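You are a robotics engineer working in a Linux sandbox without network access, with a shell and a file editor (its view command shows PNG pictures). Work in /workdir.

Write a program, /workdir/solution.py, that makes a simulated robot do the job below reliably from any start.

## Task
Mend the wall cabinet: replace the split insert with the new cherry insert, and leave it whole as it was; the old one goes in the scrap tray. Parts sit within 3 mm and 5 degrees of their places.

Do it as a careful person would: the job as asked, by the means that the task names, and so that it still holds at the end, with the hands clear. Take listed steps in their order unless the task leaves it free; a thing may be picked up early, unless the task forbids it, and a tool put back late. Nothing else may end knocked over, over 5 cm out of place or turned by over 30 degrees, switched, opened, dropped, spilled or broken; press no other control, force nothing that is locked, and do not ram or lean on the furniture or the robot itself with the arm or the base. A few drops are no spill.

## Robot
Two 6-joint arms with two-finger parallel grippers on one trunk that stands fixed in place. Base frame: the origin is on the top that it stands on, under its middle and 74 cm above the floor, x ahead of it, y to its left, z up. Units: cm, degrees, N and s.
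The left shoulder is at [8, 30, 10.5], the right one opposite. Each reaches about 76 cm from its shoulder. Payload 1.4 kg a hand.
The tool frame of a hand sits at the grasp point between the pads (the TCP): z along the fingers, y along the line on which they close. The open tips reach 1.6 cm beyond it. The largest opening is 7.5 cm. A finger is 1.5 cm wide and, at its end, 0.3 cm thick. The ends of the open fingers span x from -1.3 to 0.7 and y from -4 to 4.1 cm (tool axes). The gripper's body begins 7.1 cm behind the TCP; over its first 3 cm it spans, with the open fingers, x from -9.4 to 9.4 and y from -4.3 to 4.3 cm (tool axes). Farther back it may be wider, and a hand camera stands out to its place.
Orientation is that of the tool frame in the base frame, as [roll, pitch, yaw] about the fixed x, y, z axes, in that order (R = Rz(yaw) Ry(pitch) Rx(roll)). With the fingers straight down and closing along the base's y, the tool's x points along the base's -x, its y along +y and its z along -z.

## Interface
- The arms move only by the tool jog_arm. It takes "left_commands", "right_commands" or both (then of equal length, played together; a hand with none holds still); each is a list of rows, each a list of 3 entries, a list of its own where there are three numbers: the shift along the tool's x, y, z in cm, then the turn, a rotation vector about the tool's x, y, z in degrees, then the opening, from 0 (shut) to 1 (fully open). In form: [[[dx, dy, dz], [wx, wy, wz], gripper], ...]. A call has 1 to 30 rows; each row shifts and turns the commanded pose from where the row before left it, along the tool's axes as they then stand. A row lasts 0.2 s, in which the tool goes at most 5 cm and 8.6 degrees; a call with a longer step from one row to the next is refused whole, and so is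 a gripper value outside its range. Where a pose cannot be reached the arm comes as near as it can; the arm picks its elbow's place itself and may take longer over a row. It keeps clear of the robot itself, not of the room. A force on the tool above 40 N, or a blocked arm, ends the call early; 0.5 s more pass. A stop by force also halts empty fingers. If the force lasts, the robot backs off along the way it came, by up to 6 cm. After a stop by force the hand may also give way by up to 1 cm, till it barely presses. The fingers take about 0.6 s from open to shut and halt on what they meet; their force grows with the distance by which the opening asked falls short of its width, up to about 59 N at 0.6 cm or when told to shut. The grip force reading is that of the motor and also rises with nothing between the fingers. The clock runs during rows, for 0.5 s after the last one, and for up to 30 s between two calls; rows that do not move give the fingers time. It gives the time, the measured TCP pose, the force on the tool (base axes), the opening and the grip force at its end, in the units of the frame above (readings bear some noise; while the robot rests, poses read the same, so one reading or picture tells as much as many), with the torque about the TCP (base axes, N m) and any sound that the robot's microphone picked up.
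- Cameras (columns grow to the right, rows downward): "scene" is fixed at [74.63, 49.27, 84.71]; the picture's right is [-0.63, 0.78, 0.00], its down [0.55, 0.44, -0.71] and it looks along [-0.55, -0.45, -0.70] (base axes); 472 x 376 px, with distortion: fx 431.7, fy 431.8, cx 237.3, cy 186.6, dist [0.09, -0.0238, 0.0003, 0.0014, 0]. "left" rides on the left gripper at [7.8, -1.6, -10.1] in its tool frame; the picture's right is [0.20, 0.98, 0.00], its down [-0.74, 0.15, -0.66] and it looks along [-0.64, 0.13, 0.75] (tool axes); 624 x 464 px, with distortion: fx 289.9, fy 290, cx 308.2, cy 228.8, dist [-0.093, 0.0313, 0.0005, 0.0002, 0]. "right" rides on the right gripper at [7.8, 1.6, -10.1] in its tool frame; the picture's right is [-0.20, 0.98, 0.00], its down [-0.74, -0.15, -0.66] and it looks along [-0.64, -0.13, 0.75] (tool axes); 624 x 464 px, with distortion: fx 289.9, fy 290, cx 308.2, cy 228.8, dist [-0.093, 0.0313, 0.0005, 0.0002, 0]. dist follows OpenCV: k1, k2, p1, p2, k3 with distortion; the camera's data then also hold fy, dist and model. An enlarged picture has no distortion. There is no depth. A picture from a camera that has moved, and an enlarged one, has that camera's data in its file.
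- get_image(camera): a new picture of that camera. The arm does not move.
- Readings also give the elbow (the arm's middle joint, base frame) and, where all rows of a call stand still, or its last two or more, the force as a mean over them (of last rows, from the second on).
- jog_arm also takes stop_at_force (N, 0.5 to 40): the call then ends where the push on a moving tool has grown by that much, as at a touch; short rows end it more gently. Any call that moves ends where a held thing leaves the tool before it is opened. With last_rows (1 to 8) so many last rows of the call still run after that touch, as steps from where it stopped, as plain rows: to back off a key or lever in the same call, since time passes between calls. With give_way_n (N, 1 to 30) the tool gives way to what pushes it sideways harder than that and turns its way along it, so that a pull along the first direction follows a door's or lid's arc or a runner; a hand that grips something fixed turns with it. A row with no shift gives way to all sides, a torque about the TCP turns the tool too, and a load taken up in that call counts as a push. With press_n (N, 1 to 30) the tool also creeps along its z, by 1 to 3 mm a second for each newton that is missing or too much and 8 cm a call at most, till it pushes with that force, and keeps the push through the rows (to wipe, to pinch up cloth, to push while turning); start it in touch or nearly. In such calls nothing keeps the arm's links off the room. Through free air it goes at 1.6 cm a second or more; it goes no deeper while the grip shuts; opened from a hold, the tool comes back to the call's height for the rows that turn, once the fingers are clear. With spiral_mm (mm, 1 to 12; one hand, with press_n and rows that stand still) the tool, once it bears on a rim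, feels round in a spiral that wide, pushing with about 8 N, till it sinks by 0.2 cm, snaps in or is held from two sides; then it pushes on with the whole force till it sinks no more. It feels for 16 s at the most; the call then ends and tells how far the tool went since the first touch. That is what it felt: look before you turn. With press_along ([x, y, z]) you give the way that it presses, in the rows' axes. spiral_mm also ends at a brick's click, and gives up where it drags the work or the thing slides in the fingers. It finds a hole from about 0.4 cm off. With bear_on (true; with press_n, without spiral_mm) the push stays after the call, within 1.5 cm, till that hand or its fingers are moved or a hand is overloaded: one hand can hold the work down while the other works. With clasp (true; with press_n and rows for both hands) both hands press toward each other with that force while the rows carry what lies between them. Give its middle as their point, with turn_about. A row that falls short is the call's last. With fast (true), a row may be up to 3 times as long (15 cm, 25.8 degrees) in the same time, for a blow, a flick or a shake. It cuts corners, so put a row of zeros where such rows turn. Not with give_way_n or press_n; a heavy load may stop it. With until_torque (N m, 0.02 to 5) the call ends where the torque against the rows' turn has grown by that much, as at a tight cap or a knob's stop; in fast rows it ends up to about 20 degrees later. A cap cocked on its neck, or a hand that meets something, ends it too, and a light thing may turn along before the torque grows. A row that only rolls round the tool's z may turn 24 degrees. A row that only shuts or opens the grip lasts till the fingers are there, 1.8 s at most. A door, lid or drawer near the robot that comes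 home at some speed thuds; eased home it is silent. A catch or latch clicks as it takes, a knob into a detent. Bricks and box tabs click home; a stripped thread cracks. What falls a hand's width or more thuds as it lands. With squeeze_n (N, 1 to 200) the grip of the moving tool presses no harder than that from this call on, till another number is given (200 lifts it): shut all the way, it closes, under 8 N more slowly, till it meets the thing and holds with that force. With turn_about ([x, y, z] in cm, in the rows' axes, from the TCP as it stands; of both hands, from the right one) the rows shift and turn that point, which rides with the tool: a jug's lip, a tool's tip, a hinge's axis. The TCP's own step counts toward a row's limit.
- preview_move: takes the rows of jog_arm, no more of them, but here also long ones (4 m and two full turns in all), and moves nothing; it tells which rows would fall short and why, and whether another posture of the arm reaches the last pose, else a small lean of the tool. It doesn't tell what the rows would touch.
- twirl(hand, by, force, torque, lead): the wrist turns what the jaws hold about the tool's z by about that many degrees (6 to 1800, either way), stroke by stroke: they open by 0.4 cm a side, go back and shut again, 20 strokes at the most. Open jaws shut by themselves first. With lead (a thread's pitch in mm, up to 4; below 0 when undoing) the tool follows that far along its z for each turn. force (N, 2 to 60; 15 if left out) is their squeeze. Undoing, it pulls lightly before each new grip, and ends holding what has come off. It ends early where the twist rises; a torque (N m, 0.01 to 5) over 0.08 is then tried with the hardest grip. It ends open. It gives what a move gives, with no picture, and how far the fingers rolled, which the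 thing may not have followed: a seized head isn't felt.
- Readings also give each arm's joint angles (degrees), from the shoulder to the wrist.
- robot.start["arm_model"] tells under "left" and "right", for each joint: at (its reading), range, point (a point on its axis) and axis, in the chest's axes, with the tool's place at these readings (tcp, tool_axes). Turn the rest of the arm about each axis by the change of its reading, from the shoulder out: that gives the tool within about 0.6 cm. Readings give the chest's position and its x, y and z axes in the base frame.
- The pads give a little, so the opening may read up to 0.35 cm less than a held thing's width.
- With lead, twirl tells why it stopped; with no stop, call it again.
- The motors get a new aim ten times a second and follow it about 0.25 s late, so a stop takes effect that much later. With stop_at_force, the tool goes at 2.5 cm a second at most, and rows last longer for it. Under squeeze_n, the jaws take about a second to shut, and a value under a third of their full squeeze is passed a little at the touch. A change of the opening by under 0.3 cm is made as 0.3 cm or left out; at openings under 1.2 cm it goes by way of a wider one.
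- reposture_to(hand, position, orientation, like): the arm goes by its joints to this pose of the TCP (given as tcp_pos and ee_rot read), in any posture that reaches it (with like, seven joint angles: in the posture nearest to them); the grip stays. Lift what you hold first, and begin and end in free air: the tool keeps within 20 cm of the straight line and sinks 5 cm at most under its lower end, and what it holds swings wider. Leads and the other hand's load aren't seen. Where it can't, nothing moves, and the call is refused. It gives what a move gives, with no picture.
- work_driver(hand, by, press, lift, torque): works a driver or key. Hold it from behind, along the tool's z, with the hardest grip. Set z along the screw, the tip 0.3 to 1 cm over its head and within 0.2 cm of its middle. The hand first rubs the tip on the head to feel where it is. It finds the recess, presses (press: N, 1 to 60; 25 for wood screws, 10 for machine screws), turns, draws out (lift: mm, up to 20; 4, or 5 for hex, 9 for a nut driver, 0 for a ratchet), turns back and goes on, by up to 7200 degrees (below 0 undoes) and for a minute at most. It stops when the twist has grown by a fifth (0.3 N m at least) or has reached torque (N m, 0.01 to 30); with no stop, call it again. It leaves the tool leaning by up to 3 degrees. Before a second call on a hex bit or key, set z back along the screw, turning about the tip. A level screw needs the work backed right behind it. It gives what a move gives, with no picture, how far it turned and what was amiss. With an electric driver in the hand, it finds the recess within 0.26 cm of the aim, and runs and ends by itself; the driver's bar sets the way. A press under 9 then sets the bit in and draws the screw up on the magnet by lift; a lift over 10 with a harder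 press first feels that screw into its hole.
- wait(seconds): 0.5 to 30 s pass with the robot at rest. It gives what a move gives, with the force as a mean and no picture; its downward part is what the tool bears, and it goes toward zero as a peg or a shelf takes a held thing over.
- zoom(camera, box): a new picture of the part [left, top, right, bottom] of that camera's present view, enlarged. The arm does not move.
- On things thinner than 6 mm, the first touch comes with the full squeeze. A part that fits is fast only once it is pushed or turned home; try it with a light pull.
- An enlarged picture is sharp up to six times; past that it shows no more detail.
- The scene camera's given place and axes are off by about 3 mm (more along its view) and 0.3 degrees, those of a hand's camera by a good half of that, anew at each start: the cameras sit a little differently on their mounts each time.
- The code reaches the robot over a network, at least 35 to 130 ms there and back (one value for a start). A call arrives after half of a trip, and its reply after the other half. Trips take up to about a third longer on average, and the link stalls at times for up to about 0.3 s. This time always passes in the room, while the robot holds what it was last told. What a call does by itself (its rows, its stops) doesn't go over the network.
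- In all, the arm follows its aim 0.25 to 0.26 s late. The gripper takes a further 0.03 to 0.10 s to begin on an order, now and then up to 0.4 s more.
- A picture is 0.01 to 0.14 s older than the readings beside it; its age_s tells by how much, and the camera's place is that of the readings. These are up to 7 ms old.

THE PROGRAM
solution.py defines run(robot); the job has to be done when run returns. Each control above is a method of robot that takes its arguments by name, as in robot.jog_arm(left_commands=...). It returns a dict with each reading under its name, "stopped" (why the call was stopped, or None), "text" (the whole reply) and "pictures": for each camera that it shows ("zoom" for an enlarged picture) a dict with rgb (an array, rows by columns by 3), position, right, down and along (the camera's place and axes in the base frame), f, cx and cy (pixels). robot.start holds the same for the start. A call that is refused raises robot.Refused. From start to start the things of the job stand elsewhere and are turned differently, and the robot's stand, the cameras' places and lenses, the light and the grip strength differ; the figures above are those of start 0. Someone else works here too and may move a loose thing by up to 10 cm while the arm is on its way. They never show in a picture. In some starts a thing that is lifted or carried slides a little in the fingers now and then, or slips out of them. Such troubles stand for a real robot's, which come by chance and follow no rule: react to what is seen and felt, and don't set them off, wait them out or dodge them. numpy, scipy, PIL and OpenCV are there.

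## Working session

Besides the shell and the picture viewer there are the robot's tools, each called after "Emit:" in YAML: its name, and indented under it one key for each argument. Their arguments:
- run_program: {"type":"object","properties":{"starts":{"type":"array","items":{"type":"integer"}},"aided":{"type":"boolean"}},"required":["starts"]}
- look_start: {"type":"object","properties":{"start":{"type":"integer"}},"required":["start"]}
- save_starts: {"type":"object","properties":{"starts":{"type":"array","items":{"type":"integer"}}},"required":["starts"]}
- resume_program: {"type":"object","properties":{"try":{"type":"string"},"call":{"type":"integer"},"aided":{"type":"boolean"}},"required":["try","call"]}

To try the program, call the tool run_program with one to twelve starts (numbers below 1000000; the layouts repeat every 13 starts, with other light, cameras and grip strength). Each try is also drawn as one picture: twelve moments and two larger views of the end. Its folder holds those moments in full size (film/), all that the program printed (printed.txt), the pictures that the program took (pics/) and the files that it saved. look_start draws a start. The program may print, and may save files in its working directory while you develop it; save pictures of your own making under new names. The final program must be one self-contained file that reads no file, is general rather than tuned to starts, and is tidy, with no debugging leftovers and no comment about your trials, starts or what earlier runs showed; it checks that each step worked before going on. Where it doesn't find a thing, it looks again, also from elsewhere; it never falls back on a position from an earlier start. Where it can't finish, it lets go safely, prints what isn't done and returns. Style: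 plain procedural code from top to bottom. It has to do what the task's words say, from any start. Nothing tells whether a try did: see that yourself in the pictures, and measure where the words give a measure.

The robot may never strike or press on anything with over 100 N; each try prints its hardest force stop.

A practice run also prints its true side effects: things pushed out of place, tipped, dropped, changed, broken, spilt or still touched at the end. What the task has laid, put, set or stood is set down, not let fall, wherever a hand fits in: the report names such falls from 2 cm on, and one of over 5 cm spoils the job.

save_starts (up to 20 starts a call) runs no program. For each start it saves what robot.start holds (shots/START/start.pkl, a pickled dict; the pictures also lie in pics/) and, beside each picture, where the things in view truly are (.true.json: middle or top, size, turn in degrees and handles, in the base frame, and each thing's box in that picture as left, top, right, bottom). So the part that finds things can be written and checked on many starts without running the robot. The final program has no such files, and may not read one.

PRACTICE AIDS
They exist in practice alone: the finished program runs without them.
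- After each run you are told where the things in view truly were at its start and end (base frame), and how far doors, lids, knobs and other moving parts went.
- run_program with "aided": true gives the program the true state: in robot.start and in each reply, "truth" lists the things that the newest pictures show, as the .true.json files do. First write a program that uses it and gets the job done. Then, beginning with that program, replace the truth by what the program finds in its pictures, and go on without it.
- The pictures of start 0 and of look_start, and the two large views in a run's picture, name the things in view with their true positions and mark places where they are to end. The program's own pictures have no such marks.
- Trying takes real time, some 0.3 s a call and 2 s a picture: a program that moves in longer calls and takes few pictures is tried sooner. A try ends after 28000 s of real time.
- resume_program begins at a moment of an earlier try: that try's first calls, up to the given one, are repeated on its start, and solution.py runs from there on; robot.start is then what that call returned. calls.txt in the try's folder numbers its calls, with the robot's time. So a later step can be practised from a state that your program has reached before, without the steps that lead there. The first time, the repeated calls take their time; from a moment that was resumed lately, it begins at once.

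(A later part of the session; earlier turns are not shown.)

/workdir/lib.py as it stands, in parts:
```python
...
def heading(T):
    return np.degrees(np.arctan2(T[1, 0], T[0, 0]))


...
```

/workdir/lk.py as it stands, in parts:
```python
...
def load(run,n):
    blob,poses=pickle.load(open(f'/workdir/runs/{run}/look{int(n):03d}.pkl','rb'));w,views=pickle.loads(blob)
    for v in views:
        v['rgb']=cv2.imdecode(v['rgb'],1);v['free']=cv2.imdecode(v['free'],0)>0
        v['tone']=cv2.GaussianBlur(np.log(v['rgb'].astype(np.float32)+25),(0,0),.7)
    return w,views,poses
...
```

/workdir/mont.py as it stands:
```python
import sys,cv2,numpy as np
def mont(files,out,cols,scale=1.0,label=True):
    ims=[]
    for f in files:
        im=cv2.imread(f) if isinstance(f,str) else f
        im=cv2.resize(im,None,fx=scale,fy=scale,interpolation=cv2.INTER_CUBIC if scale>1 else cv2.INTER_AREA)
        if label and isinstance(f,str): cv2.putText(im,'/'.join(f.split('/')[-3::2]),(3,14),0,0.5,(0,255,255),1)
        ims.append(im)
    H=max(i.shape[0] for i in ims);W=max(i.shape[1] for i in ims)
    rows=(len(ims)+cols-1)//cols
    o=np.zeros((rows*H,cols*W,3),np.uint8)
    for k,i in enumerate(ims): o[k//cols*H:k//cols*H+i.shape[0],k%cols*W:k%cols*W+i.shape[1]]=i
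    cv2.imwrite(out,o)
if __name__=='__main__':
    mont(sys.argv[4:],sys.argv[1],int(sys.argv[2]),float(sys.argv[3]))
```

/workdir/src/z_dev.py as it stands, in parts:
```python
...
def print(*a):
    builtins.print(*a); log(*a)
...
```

View /workdir/v/m.png

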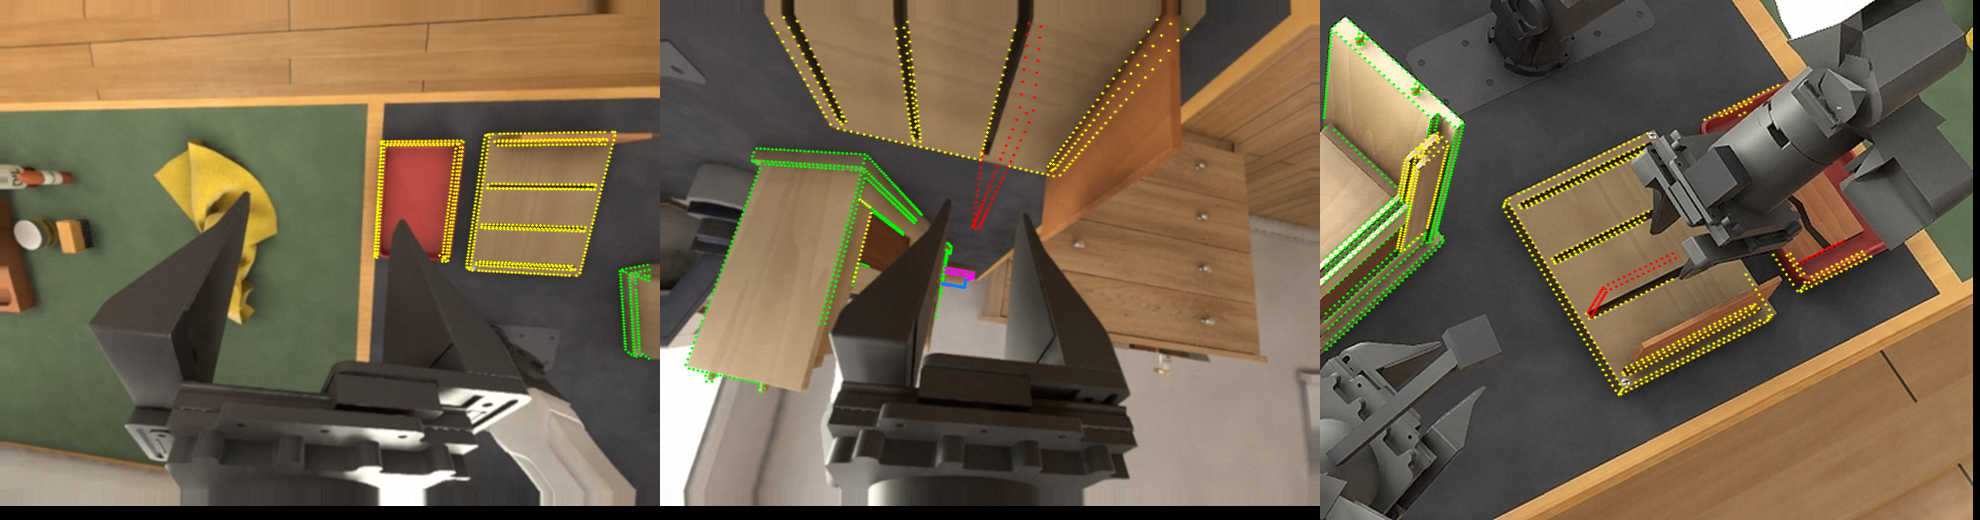

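```bash
cd /workdir && cat > trk.py <<'EOF'
import sys,glob,pickle,numpy as np,lib as S
for run in sys.argv[1:]:
    out=[];last=None
    for f in sorted(glob.glob(f'runs/{run}/look*.pkl')):
        blob,p=pickle.load(open(f,'rb'));v=np.r_[p['carcass'][:2,3],S.heading(p['carcass'])];s=p['scene'][:3,3]
        if last is None or np.abs((v-last)*(1,1,.25)).max()>.06: out.append('%s:%s'%(f[-6:-4],v.round(2)));last=v
    print(run,*out)
EOF
python3 trk.py 017_start1 017_start8 017_start7 017_start5 017_start9 016_start102; python3 lk.py -o 017_start8 16:012 17:2 22
```

```text
017_start1 01:[16.7  -0.51 -7.03] 11:[16.68 -0.64 -7.17] 12:[16.69 -0.72 -7.18] 23:[16.63 -0.75 -7.17]
017_start8 01:[ 17.93  -0.29 -23.43] 09:[ 17.99  -0.35 -23.66] 16:[ 17.98  -0.43 -23.85]
017_start7 01:[ 17.02   2.65 -17.35] 08:[ 16.98   2.53 -17.46] 16:[ 16.98   2.46 -17.5 ]
017_start5 01:[16.22  1.01 11.76] 08:[16.22  0.92 11.67] 12:[16.26  0.86 11.66]
017_start9 01:[17.4  -2.3  16.85] 09:[17.4  -2.37 16.82] 17:[17.47 -2.38 16.78]
016_start102 01:[ 15.8    3.27 -11.39] 08:[ 15.77   3.16 -11.56] 12:[ 15.79   3.08 -11.59]
```

View /workdir/v/m.png

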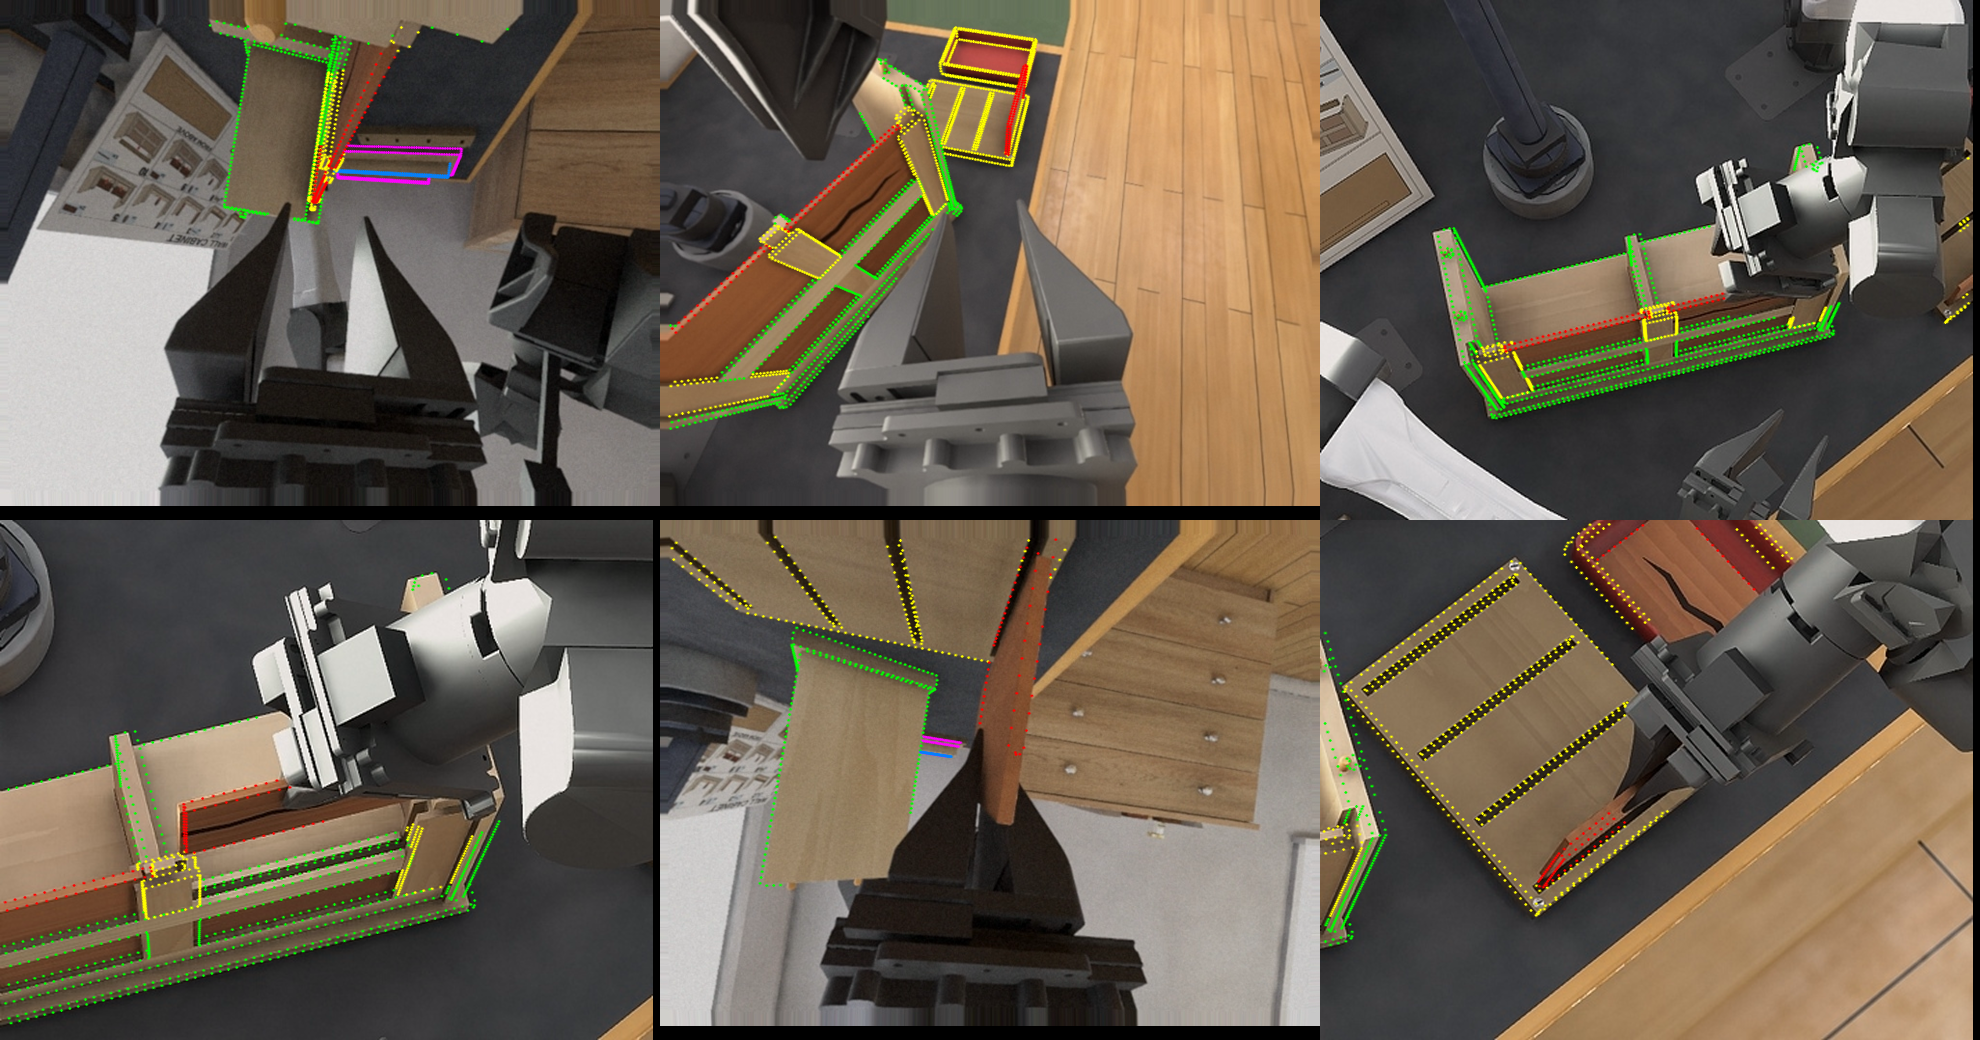

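```bash
cd /workdir && wc -l src/*.py && cat mk.sh && cat src/a_base.py src/b_motion.py
```

```text
  193 src/a_base.py
  252 src/b_motion.py
  256 src/c_vision.py
  228 src/d_world.py
  208 src/e_find.py
  319 src/f_hand.py
   67 src/g_job.py
   29 src/x_collect.py
   11 src/x_fric.py
   46 src/x_open.py
   69 src/x_two.py
   77 src/z_dev.py
 1755 total
#!/bin/sh
cd /workdir; cat src/[a-h]_*.py > lib.py; cat lib.py "$@" > solution.py; python3 -c "import solution"
import cv2
import numpy as np
from scipy.sparse.csgraph import dijkstra
from scipy.spatial.distance import cdist
from scipy.spatial.transform import Rotation

HANDS = ("left", "right")
JOINTS = [0, 1, 3, 4, 5, 6]
UP = np.array([0.0, 0.0, 1.0])
inv = np.linalg.inv
norm = np.linalg.norm


class Trouble(Exception):
    """The job cannot go on."""


class Setback(Trouble):
    """A step has not worked and may be tried again."""


class Slip(Setback):
    """A hand has lost what it held."""


# ---------------------------------------------------------------- poses

def pose(p=(0, 0, 0), R=np.eye(3)):
    T = np.eye(4)
    T[:3, :3], T[:3, 3] = R, p
    return T


def rot(degrees):
    return Rotation.from_rotvec(degrees, degrees=True).as_matrix()


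def flat(x, y, yaw, z=0.0):
    return pose((x, y, z), rot((0, 0, yaw)))


def twist(v):
    """Pose from a shift (cm) and a rotation vector (degrees)."""
    return pose(v[:3], rot(v[3:]))


def untwist(T):
    return np.r_[T[:3, 3], Rotation.from_matrix(T[:3, :3]).as_rotvec(degrees=True)]


def twists(V):
    T = np.tile(np.eye(4), (len(V), 1, 1))
    T[:, :3, :3], T[:, :3, 3] = rot(V[:, 3:]), V[:, :3]
    return T


def apply(T, P):
    return np.asarray(P, float) @ T[:3, :3].T + T[:3, 3]


def shifted(T, d):
    return pose(d) @ T


def unit(v):
    return np.asarray(v, float) / norm(v)


def heading(T):
    return np.degrees(np.arctan2(T[1, 0], T[0, 0]))


def between(A, B, t):
    d = untwist(inv(A) @ B)
    return A @ twist(d * t)


# ---------------------------------------------------------------- arm model

def arm_model(start, hand):
    m = start["arm_model"][hand]
    chest = pose(start["chest position"], np.array(start["chest axes"]).T)
    axes = np.array(m["axis"])[JOINTS] @ chest[:3, :3].T
    tool = pose(m["tcp"], Rotation.from_matrix(np.array(m["tool_axes"]).T).as_matrix())
    return {"at": np.array(m["at"])[JOINTS], "range": np.array(m["range"])[JOINTS],
            "point": apply(chest, np.array(m["point"])[JOINTS]),
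            "axis": axes / norm(axes, axis=1)[:, None], "tool": chest @ tool,
            "side": 1 if hand == "left" else -1}


def chain(arm, Q):
    """For rows of joint angles: tool poses, and each joint's point and axis."""
    Q = np.atleast_2d(Q)
    T = np.tile(np.eye(4), (len(Q), 1, 1))
    points, axes = [], []
    for i in range(6):
        p, a = arm["point"][i], arm["axis"][i]
        points.append(T[:, :3, :3] @ p + T[:, :3, 3])
        axes.append(T[:, :3, :3] @ a)
        K, turn = np.zeros((4, 4)), np.radians(Q[:, i] - arm["at"][i])[:, None, None]
        K[:3, :3] = [[0, -a[2], a[1]], [a[2], 0, -a[0]], [-a[1], a[0], 0]]
        K[:3, 3] = -K[:3, :3] @ p
        T = T @ (np.eye(4) + np.sin(turn) * K + (1 - np.cos(turn)) * (K @ K))
    return T @ arm["tool"], np.stack(points, 1), np.stack(axes, 1)


def solve(arm, T, near=None):
    """Joint angles for tool poses, and how many degrees they keep from the joints' ends."""
    T = np.reshape(T, (-1, 4, 4))
    wrist = T[:, :3, 3] - 20 * T[:, :3, 2] - arm["point"][0]
    Q = np.tile([0.0, 10, 90, 70, 90, 0], (len(T), 1))
    Q[:, 0] = -arm["side"] * np.degrees(np.arctan2(wrist[:, 1], wrist[:, 0]))
    Q = Q if near is None else np.tile(near, (len(T), 1))
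    for _ in range(40):
        F, P, A = chain(arm, Q)
        turn = Rotation.from_matrix(T[:, :3, :3] @ F[:, :3, :3].transpose(0, 2, 1)).as_rotvec()
        e = np.c_[T[:, :3, 3] - F[:, :3, 3], 20 * turn]
        if norm(e, axis=1).max() < 2e-3:
            break
        J = np.concatenate([np.cross(A, F[:, None, :3, 3] - P), 20 * A], 2)
        d = np.degrees(np.linalg.solve(J @ J.transpose(0, 2, 1) + 0.5 * np.eye(6), J @ e[..., None])[..., 0])
        Q += d * np.minimum(1, 20 / (np.abs(d).max(1, keepdims=True) + 1e-9))
        Q = np.clip(Q, arm["range"][:, 0] - [0, 0, 0, 30, 0, 30], arm["range"][:, 1] + [0, 0, 0, 30, 0, 30])
    return Q, np.where(norm(e, axis=1) < 0.05, leeway(arm, Q), -99.0)


def leeway(arm, Q):
    """Degrees left to the joints' ends, or to the postures in which two joints work alike."""
    _, P, A = chain(arm, Q)
    out = ((P[:, 3] - P[:, 0]) * np.cross(A[:, 1], UP)).sum(1)
    ends = np.minimum(Q - arm["range"][:, 0], arm["range"][:, 1] - Q).min(1)
    return np.min([ends, 3 * (out - 5), 72 - np.abs(Q[:, 4] - 90), Q[:, 2] - 22], axis=0)


ARM_SPREAD = np.array([1.5, 1.5, 2, 3, 3, 3.5] + [0.8, 0.8, 0.6, 0.5, 1.0, 0.3] + [0.15] * 3 + [0.25] * 3 + [0.2] * 6)


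def bent(arm, x):
    """The arm with errors in its joints' zeros, its foot, its hand and its links."""
    point, tool = arm["point"].copy(), arm["tool"] @ twist(x[12:18])
    for joint, d in ((2, x[18:21]), (3, x[21:24])):
        point[joint:] += d
        tool[:3, 3] += d
    foot = pose(arm["point"][0] * (1, 1, 0))
    B = foot @ twist(x[6:12]) @ inv(foot)
    return dict(arm, at=arm["at"] - x[:6], point=apply(B, point), axis=arm["axis"] @ B[:3, :3].T, tool=B @ tool)


def untwists(T):
    return np.c_[T[:, :3, 3], Rotation.from_matrix(T[:, :3, :3]).as_rotvec(degrees=True)]


def sensitivity(arm, x, Q, M):
    """Poses of frames that ride at M on the hand, and how they twist with each of the arm's errors."""
    T = chain(bent(arm, x), Q)[0] @ M
    J = [untwists(inv(T) @ chain(bent(arm, x + 0.01 * e), Q)[0] @ M) / 0.01 for e in np.eye(len(x))]
    return T, np.stack(J, 2)


def calibrate(arm, x, sightings):
    """The arm's errors, and their covariance, from sightings (joint angles, mount, camera pose, covariance)."""
    Q, M, seen, C = (np.array(column) for column in zip(*sightings))
    age = np.arange(len(Q))[::-1, None, None]
    root = inv(np.linalg.cholesky(C + np.diag([0.03] * 3 + [0.08] * 3) ** 2 * (1 + 2 * np.minimum(age, 12))))
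    for step in range(4):
        T, J = sensitivity(arm, x, Q, M)
        r, J = (root @ untwists(inv(T) @ seen)[..., None])[..., 0], root @ J
        trust = 1 / np.sqrt(1 + (r ** 2).sum(1) / 25) if step else np.ones(len(Q))
        H = np.einsum("n,nki,nkj->ij", trust, J, J) + np.diag(ARM_SPREAD ** -2.0)
        x = x + np.linalg.solve(H, np.einsum("n,nki,nk->i", trust, J, r) - x / ARM_SPREAD ** 2)
    return x, inv(H)


def arm_balls(arm, Q, opening, fingers=True):
    """Balls that cover the arm: middles for each row of joint angles, radii, and the tool's poses."""
    T, P, A = chain(arm, Q)
    g, s = opening / 2, arm["side"]
    hand = [(-4.4, 0, -10, 3.3), (-4.4, 0, -13.5, 3.3), (-4.4, 0, -17, 3.5),
            (8.4, -1.7 * s, -10.8, 1.6), (5.5, -1.3 * s, -11.1, 1.2), (2, -0.8 * s, -11.5, 1.4)]
    for y in (-1, 1):
        if fingers:
            hand += [(-0.3, y * (g + 0.2), 0.7, 1.0), (-0.8, y * (g + 0.5), -1.6, 1.5), (-1.4, y * (g + 0.9), -4.4, 2.1)]
        hand += [(-4.8, y * (g + 0.9), -5.2, 2.0), (-8.2, y * (g + 0.9), -5.8, 1.6),
                 (-1.5, y * 2.8, -7.6, 2.3), (-7.2, y * 2.8, -7.8, 2.5)]
    hand = np.array(hand)
    middles = [np.einsum("nij,kj->nki", T[:, :3, :3], hand[:, :3]) + T[:, None, :3, 3]]
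    outward = s * A[:, 4]
    middles.append(np.stack([P[:, 4] + 2.5 * outward, P[:, 3]], 1))
    fore = P[:, 3] - P[:, 2]
    over = np.cross(fore, A[:, 2]) / 25
    middles.append(np.stack([P[:, 2] + t * fore + 5.5 * (1 - t) * over for t in (0.15, 0.35, 0.55, 0.75)], 1))
    middles.append(np.stack([P[:, 1] + t * (P[:, 2] - P[:, 1]) for t in (0.4, 0.6, 0.8, 1.0)], 1))
    return np.concatenate(middles, 1), np.r_[hand[:, 3], 4.2, 4.5, [4.2] * 4, 4, 4, 4, 5], T


# ---------------------------------------------------------------- moving

def other(hand):
    return "right" if hand == "left" else "left"


def call(w, name, **args):
    reply = getattr(w["robot"], name)(**args)
    if "left_tcp_pos" in reply:
        w["now"] = reply
    return reply


def reading(w, hand):
    """The tool's pose as the motors read it."""
    R = Rotation.from_euler("xyz", w["now"][hand + "_ee_rot"], degrees=True).as_matrix()
    return pose(w["now"][hand + "_tcp_pos"], R)


def angles(w, hand):
    return np.array(w["now"][hand + "_joint angles"], float)[JOINTS]


def tool(w, hand):
    """The tool's pose with the arm's known errors allowed for."""
    q = angles(w, hand)
    return chain(w["arm"][hand], q)[0][0] @ inv(chain(w["ideal"][hand], q)[0][0]) @ reading(w, hand)


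def gap(w, hand):
    return w["now"][hand + "_finger_gap"]


def follow(w, hand, path, step=3.0, turn=6.0, rest=0, **options):
    """Leads the commanded pose along the path."""
    rows, aim = [], w["aim"][hand]
    for T in path:
        d = untwist(inv(aim) @ T)
        count = max(1, int(np.ceil(max(norm(d[:3]) / step, norm(d[3:]) / turn))))
        stations = [between(aim, T, k / count) for k in range(count + 1)]
        rows += [untwist(inv(A) @ B) for A, B in zip(stations, stations[1:])]
        aim = T
    rows = [[v[:3].tolist(), v[3:].tolist(), w["grip"][hand]] for v in rows + [np.zeros(6)] * rest]
    for k in range(0, len(rows), 30):
        reply = call(w, "jog_arm", **{hand + "_commands": rows[k:k + 30]}, **options)
        w["aim"][hand] = reading(w, hand) if reply["stopped"] else aim
        if len(riders(w, hand)) > 1 and gap(w, hand) < 0.15:
            raise Slip("the %s hand lost its hold" % hand)
        if reply["stopped"]:
            raise Setback("the %s arm was stopped: %s" % (hand, reply["stopped"]))


def lead(w, hand, Q, step, turn, rest=1, **options):
    """Leads the arm through rows of joint angles, with the command as far ahead of it as it is now."""
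    ideal = w["ideal"][hand]
    now, aimed = solve(ideal, np.array([reading(w, hand), w["aim"][hand]]), angles(w, hand))[0]
    follow(w, hand, chain(ideal, Q + aimed - now)[0], step, turn, rest, **options)


def glide(w, hand, goals, step=2.0, turn=5.0, rest=1, **options):
    """Moves the tool in straight lines through these poses."""
    start, path = tool(w, hand), []
    for A, B in zip([start] + goals, goals):
        d = untwist(inv(A) @ B)
        count = int(np.ceil(max(norm(d[:3]) / step, norm(d[3:]) / turn, 1)))
        path += [between(A, B, (k + 1) / count) for k in range(count)]
    Q, margin = solve(w["arm"][hand], np.array(path), angles(w, hand))
    if margin.min() < -3:
        raise Setback("the %s arm cannot reach that far" % hand)
    lead(w, hand, Q, step * 1.2, turn * 1.2, rest, **options)


def settle(w, hand, goal, near=0.1, tries=3):
    """Corrects the command until the tool, which sags and sticks, has come to this pose."""
    for _ in range(tries):
        d = untwist(inv(tool(w, hand)) @ goal)
        if norm(d[:3]) < near and norm(d[3:]) < 4 * near:
            break
        follow(w, hand, [w["aim"][hand] @ twist(0.8 * d)], rest=1)


def set_grip(w, hand, opening, **options):
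    w["grip"][hand] = float(np.clip(opening / 7.5, 0, 1))
    follow(w, hand, [], rest=2, **options)


def box_distance(P, T, box):
    d = np.abs((P - apply(T, box.mean(0))) @ T[:3, :3]) - (box[1] - box[0]) / 2
    x, y, z = np.moveaxis(d, -1, 0)
    return np.sqrt((np.maximum(d, 0) ** 2) @ np.ones(3)) + np.minimum(np.maximum(np.maximum(x, y), z), 0)


def load_points(w, hand):
    """Points all round what the hand holds, in the tool's frame."""
    held = [apply(thing["at"], SHAPES[thing["kind"]]["hull"]) for thing in w["things"].values() if thing["on"] == hand]
    return np.vstack(held + [np.zeros((0, 3))])


def balls(w, hand, Q):
    """Balls that cover the arm and, after them, what it holds."""
    M, r, T = arm_balls(w["arm"][hand], Q, gap(w, hand))
    P = load_points(w, hand)
    return np.concatenate([M, P @ T[:, :3, :3].transpose(0, 2, 1) + T[:, None, :3, 3]], 1), np.r_[r, np.zeros(len(P))]


def surroundings(w, hand):
    return obstacles(w), balls(w, other(hand), angles(w, other(hand)))


def clearance(w, hand, Q, around=None):
    """Least distance of the arm and its load from the table, the things and the other arm, for rows of joint angles."""
    boxes, (N, s) = around or surroundings(w, hand)
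    M, r = balls(w, hand, Q)
    d = np.minimum(M[..., 2], (cdist(M.reshape(-1, 3), N[0]) - s - 1.0).min(1).reshape(M.shape[:2]))
    for T, box in boxes:
        d = np.minimum(d, box_distance(M, T, box))
    load = r == 0
    if load.any():
        links = (norm(M[:, load, None] - M[:, None, r >= 4], axis=-1) - r[r >= 4]).min(2)
        foot = norm((M[:, load] - w["arm"][hand]["point"][0])[..., :2], axis=-1)
        d[:, load] = np.min([d[:, load], links, np.maximum(foot - 8, M[:, load, 2] - 15)], axis=0)
    return (d - r).min(1)


def route(w, hand, goal, keep=3.0):
    """Rows of joint angles that lead to the goal, round whatever is in the way."""
    arm, rng = w["arm"][hand], np.random.default_rng(0)
    ends = np.array([angles(w, hand), goal])
    around = surroundings(w, hand)
    tight, slack = clearance(w, hand, ends, around), min(2, leeway(arm, ends).min() - 1)

    def free(Q):
        need = (tight - 0.3 + 0.08 * np.abs(Q[:, None] - ends).max(2)).min(1)
        return (leeway(arm, Q) > slack) & (clearance(w, hand, Q, around) >= np.minimum(keep, need))

    def line(a, b):
        return np.linspace(a, b, int(np.abs(b - a).max() / 2.5) + 2)[1:]

    if free(line(*ends)).all():
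        return line(*ends)
    t = np.clip(rng.uniform(-0.2, 1.2, (900, 1)) + 0.25 * rng.normal(size=(900, 6)), 0, 1)
    nodes = ends[0] + t * (ends[1] - ends[0]) + rng.normal(size=(900, 6)) * rng.uniform(2, 30, (900, 1))
    nodes = np.r_[ends, nodes[free(nodes)][:300]]
    length = norm((nodes[:, None] - nodes) * [1, 1, 1, 1, 0.7, 0.5], axis=2)
    length, checked = 8 + length + length ** 2 / 300, set()
    while len(checked) < 1200:
        before = dijkstra(length, indices=1, return_predecessors=True)[1]
        if before[0] < 0:
            break
        legs = [(0, before[0])]
        while legs[-1][1] != 1:
            legs.append((legs[-1][1], before[legs[-1][1]]))
        for a, b in set(legs) - checked:
            checked.add((a, b))
            if not free(line(nodes[a], nodes[b])).all():
                length[a, b] = length[b, a] = 0
                length[[a, b]] *= 1.05
                length[:, [a, b]] *= 1.05
        if all(length[a, b] for a, b in legs):
            return np.vstack([line(nodes[a], nodes[b]) for a, b in legs])
    raise Setback("no free way for the %s arm" % hand)


def travel(w, hand, goal):
    """Takes the hand to these joint angles."""
    lead(w, hand, route(w, hand, goal), *((2.5, 5.0) if len(load_points(w, hand)) else (4.0, 8.0)))


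def go(w, hand, T):
    """Takes the hand to this pose, round whatever is in the way."""
    Q, margin = solve(w["arm"][hand], T)
    if margin[0] < -1:
        raise Setback("the %s arm cannot reach that far" % hand)
    travel(w, hand, Q[0])
    settle(w, hand, T, 0.2, 2)


def close_clearance(w, hand, Q, opening, solids):
    """Least distance of the fingers from the table and these solids; the rest of the arm counts as nearer."""
    M, r, T = arm_balls(w["arm"][hand], Q, opening, fingers=False)
    F = np.vstack([np.linspace(finger[i], finger[j], 7) for finger in hand_hulls(opening)[:2]
                   for i, j in ((0, 4), (1, 9), (2, 5), (3, 5), (1, 7))])
    M = np.concatenate([M, F @ T[:, :3, :3].transpose(0, 2, 1) + T[:, None, :3, 3]], 1)
    d = np.min([M[..., 2]] + [box_distance(M, A, b) for A, boxes in solids for b in boxes], axis=0)
    return (d - np.r_[r + 0.7, np.zeros(len(F))]).min(1)


def screened(P, lens, M, r):
    """For rows of lens places or of balls: the share of the points that the balls hide."""
    D = (lens[:, None] - P)[:, :, None]
    V = M[:, None] - P[:, None]
    t = ((V * D).sum(3) / (D * D).sum(3)).clip(0, 1)
    return (norm(V - t[..., None] * D, axis=3) < r).any(2).mean(1)


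def view_posture(w, hand, points, toward, distance, planned=None):
    """A free posture in which the hand's camera shows the points, as nearly as it can from the wanted side.

    It leaves room for the postures planned for the other arm, and the scene camera its view.
    """
    arm, mate, rng = w["arm"][hand], other(hand), np.random.default_rng(1)
    lens = prepare(w["lens"][hand], w["mount"][hand], 7.5 * w["grip"][hand])
    room = cv2.distanceTransform(lens["free"].astype(np.uint8), cv2.DIST_L2, 3)
    N, s, _ = arm_balls(w["arm"][mate], angles(w, mate) if planned is None else planned, 3.5)
    boxes, (present, sizes) = surroundings(w, hand)
    around = boxes, (np.vstack([present[0], *N])[None], np.r_[sizes, np.tile(s + 1, len(N))])
    low, high = arm["range"][:, 0] + 6, arm["range"][:, 1] - 6
    low[[0, 4]], high[[0, 4]] = (-90, 15), (110, 165)
    Q = rng.uniform(low, high, (30000, 6))
    for spread in (12, 8, 5, 3, 0):
        T = chain(arm, Q)[0] @ w["mount"][hand]
        P = (points - T[:, None, :3, 3]) @ T[:, :3, :3]
        col, row = np.moveaxis(project(lens, P).clip(0, np.array(room.shape[::-1]) - 1).astype(int), -1, 0)
        sight = T[:, :3, 3] - points.mean(0)
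        far = norm(sight, axis=1)
        cost = 8 * (1 - (P[..., 2] > 3) * np.minimum(room[row, col] / 25, 1)).mean(1) + 2 * np.abs(np.log(far / distance))
        cost += np.degrees(np.arccos((sight @ unit(toward) / far).clip(-1, 1))) / 25
        cost += norm(Q - angles(w, hand), axis=1) / 500 + np.maximum(0, 5 - leeway(arm, Q))
        k = np.argsort(cost)[:1000]
        Q, cost = Q[k], cost[k] + 2 * screened(points, T[k, :3, 3], N[:1], s)
        cost += 2 * np.maximum(0, 4.0 - clearance(w, hand, Q, around))
        cost += screened(points, w["scene"][0][None, :3, 3], *arm_balls(arm, Q, 3.5)[:2])
        best = Q[np.argsort(cost)[:60]]
        Q = np.r_[best, np.clip(np.repeat(best, 100, 0) + spread * rng.normal(size=(6000, 6)), low, high)]
    return best[0]


def face(w, hand, T, points, side, rise, distance, planned=None):
    """Points the hand's camera at these points of a frame, from so many degrees to its own side and above."""
    toward = (T @ flat(0, 0, side * w["arm"][hand]["side"]))[:3, :3] @ rot((0, -rise, 0))[:, 0]
    travel(w, hand, view_posture(w, hand, apply(T, points), toward, distance, planned))


def camera_pose(picture):
    R = np.c_[picture["right"], picture["down"], picture["along"]]
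    return pose(picture["position"], Rotation.from_matrix(R).as_matrix())


def begin(robot):
    w = {"robot": robot, "now": robot.start, "lens": robot.start["pictures"], "grip": {hand: 1.0 for hand in HANDS}}
    w["ideal"] = {hand: arm_model(robot.start, hand) for hand in HANDS}
    w["arm"] = dict(w["ideal"])
    w["errors"] = {hand: (0 * ARM_SPREAD, np.diag(ARM_SPREAD ** 2)) for hand in HANDS}
    w["sightings"] = {hand: [] for hand in HANDS}
    w["scene"] = (camera_pose(robot.start["pictures"]["scene"]), np.diag([0.3, 0.3, 0.5, 0.3, 0.3, 0.3]) ** 2)
    w["things"] = {}
    w["unseen"] = [box(10, 30, -20, 20, 0, 26), box(16, 38, -50, 50, 0, 8)]
    w["aim"] = {hand: reading(w, hand) for hand in HANDS}
    w["mount"] = {hand: inv(reading(w, hand)) @ camera_pose(robot.start["pictures"][hand]) for hand in HANDS}
    return w
```

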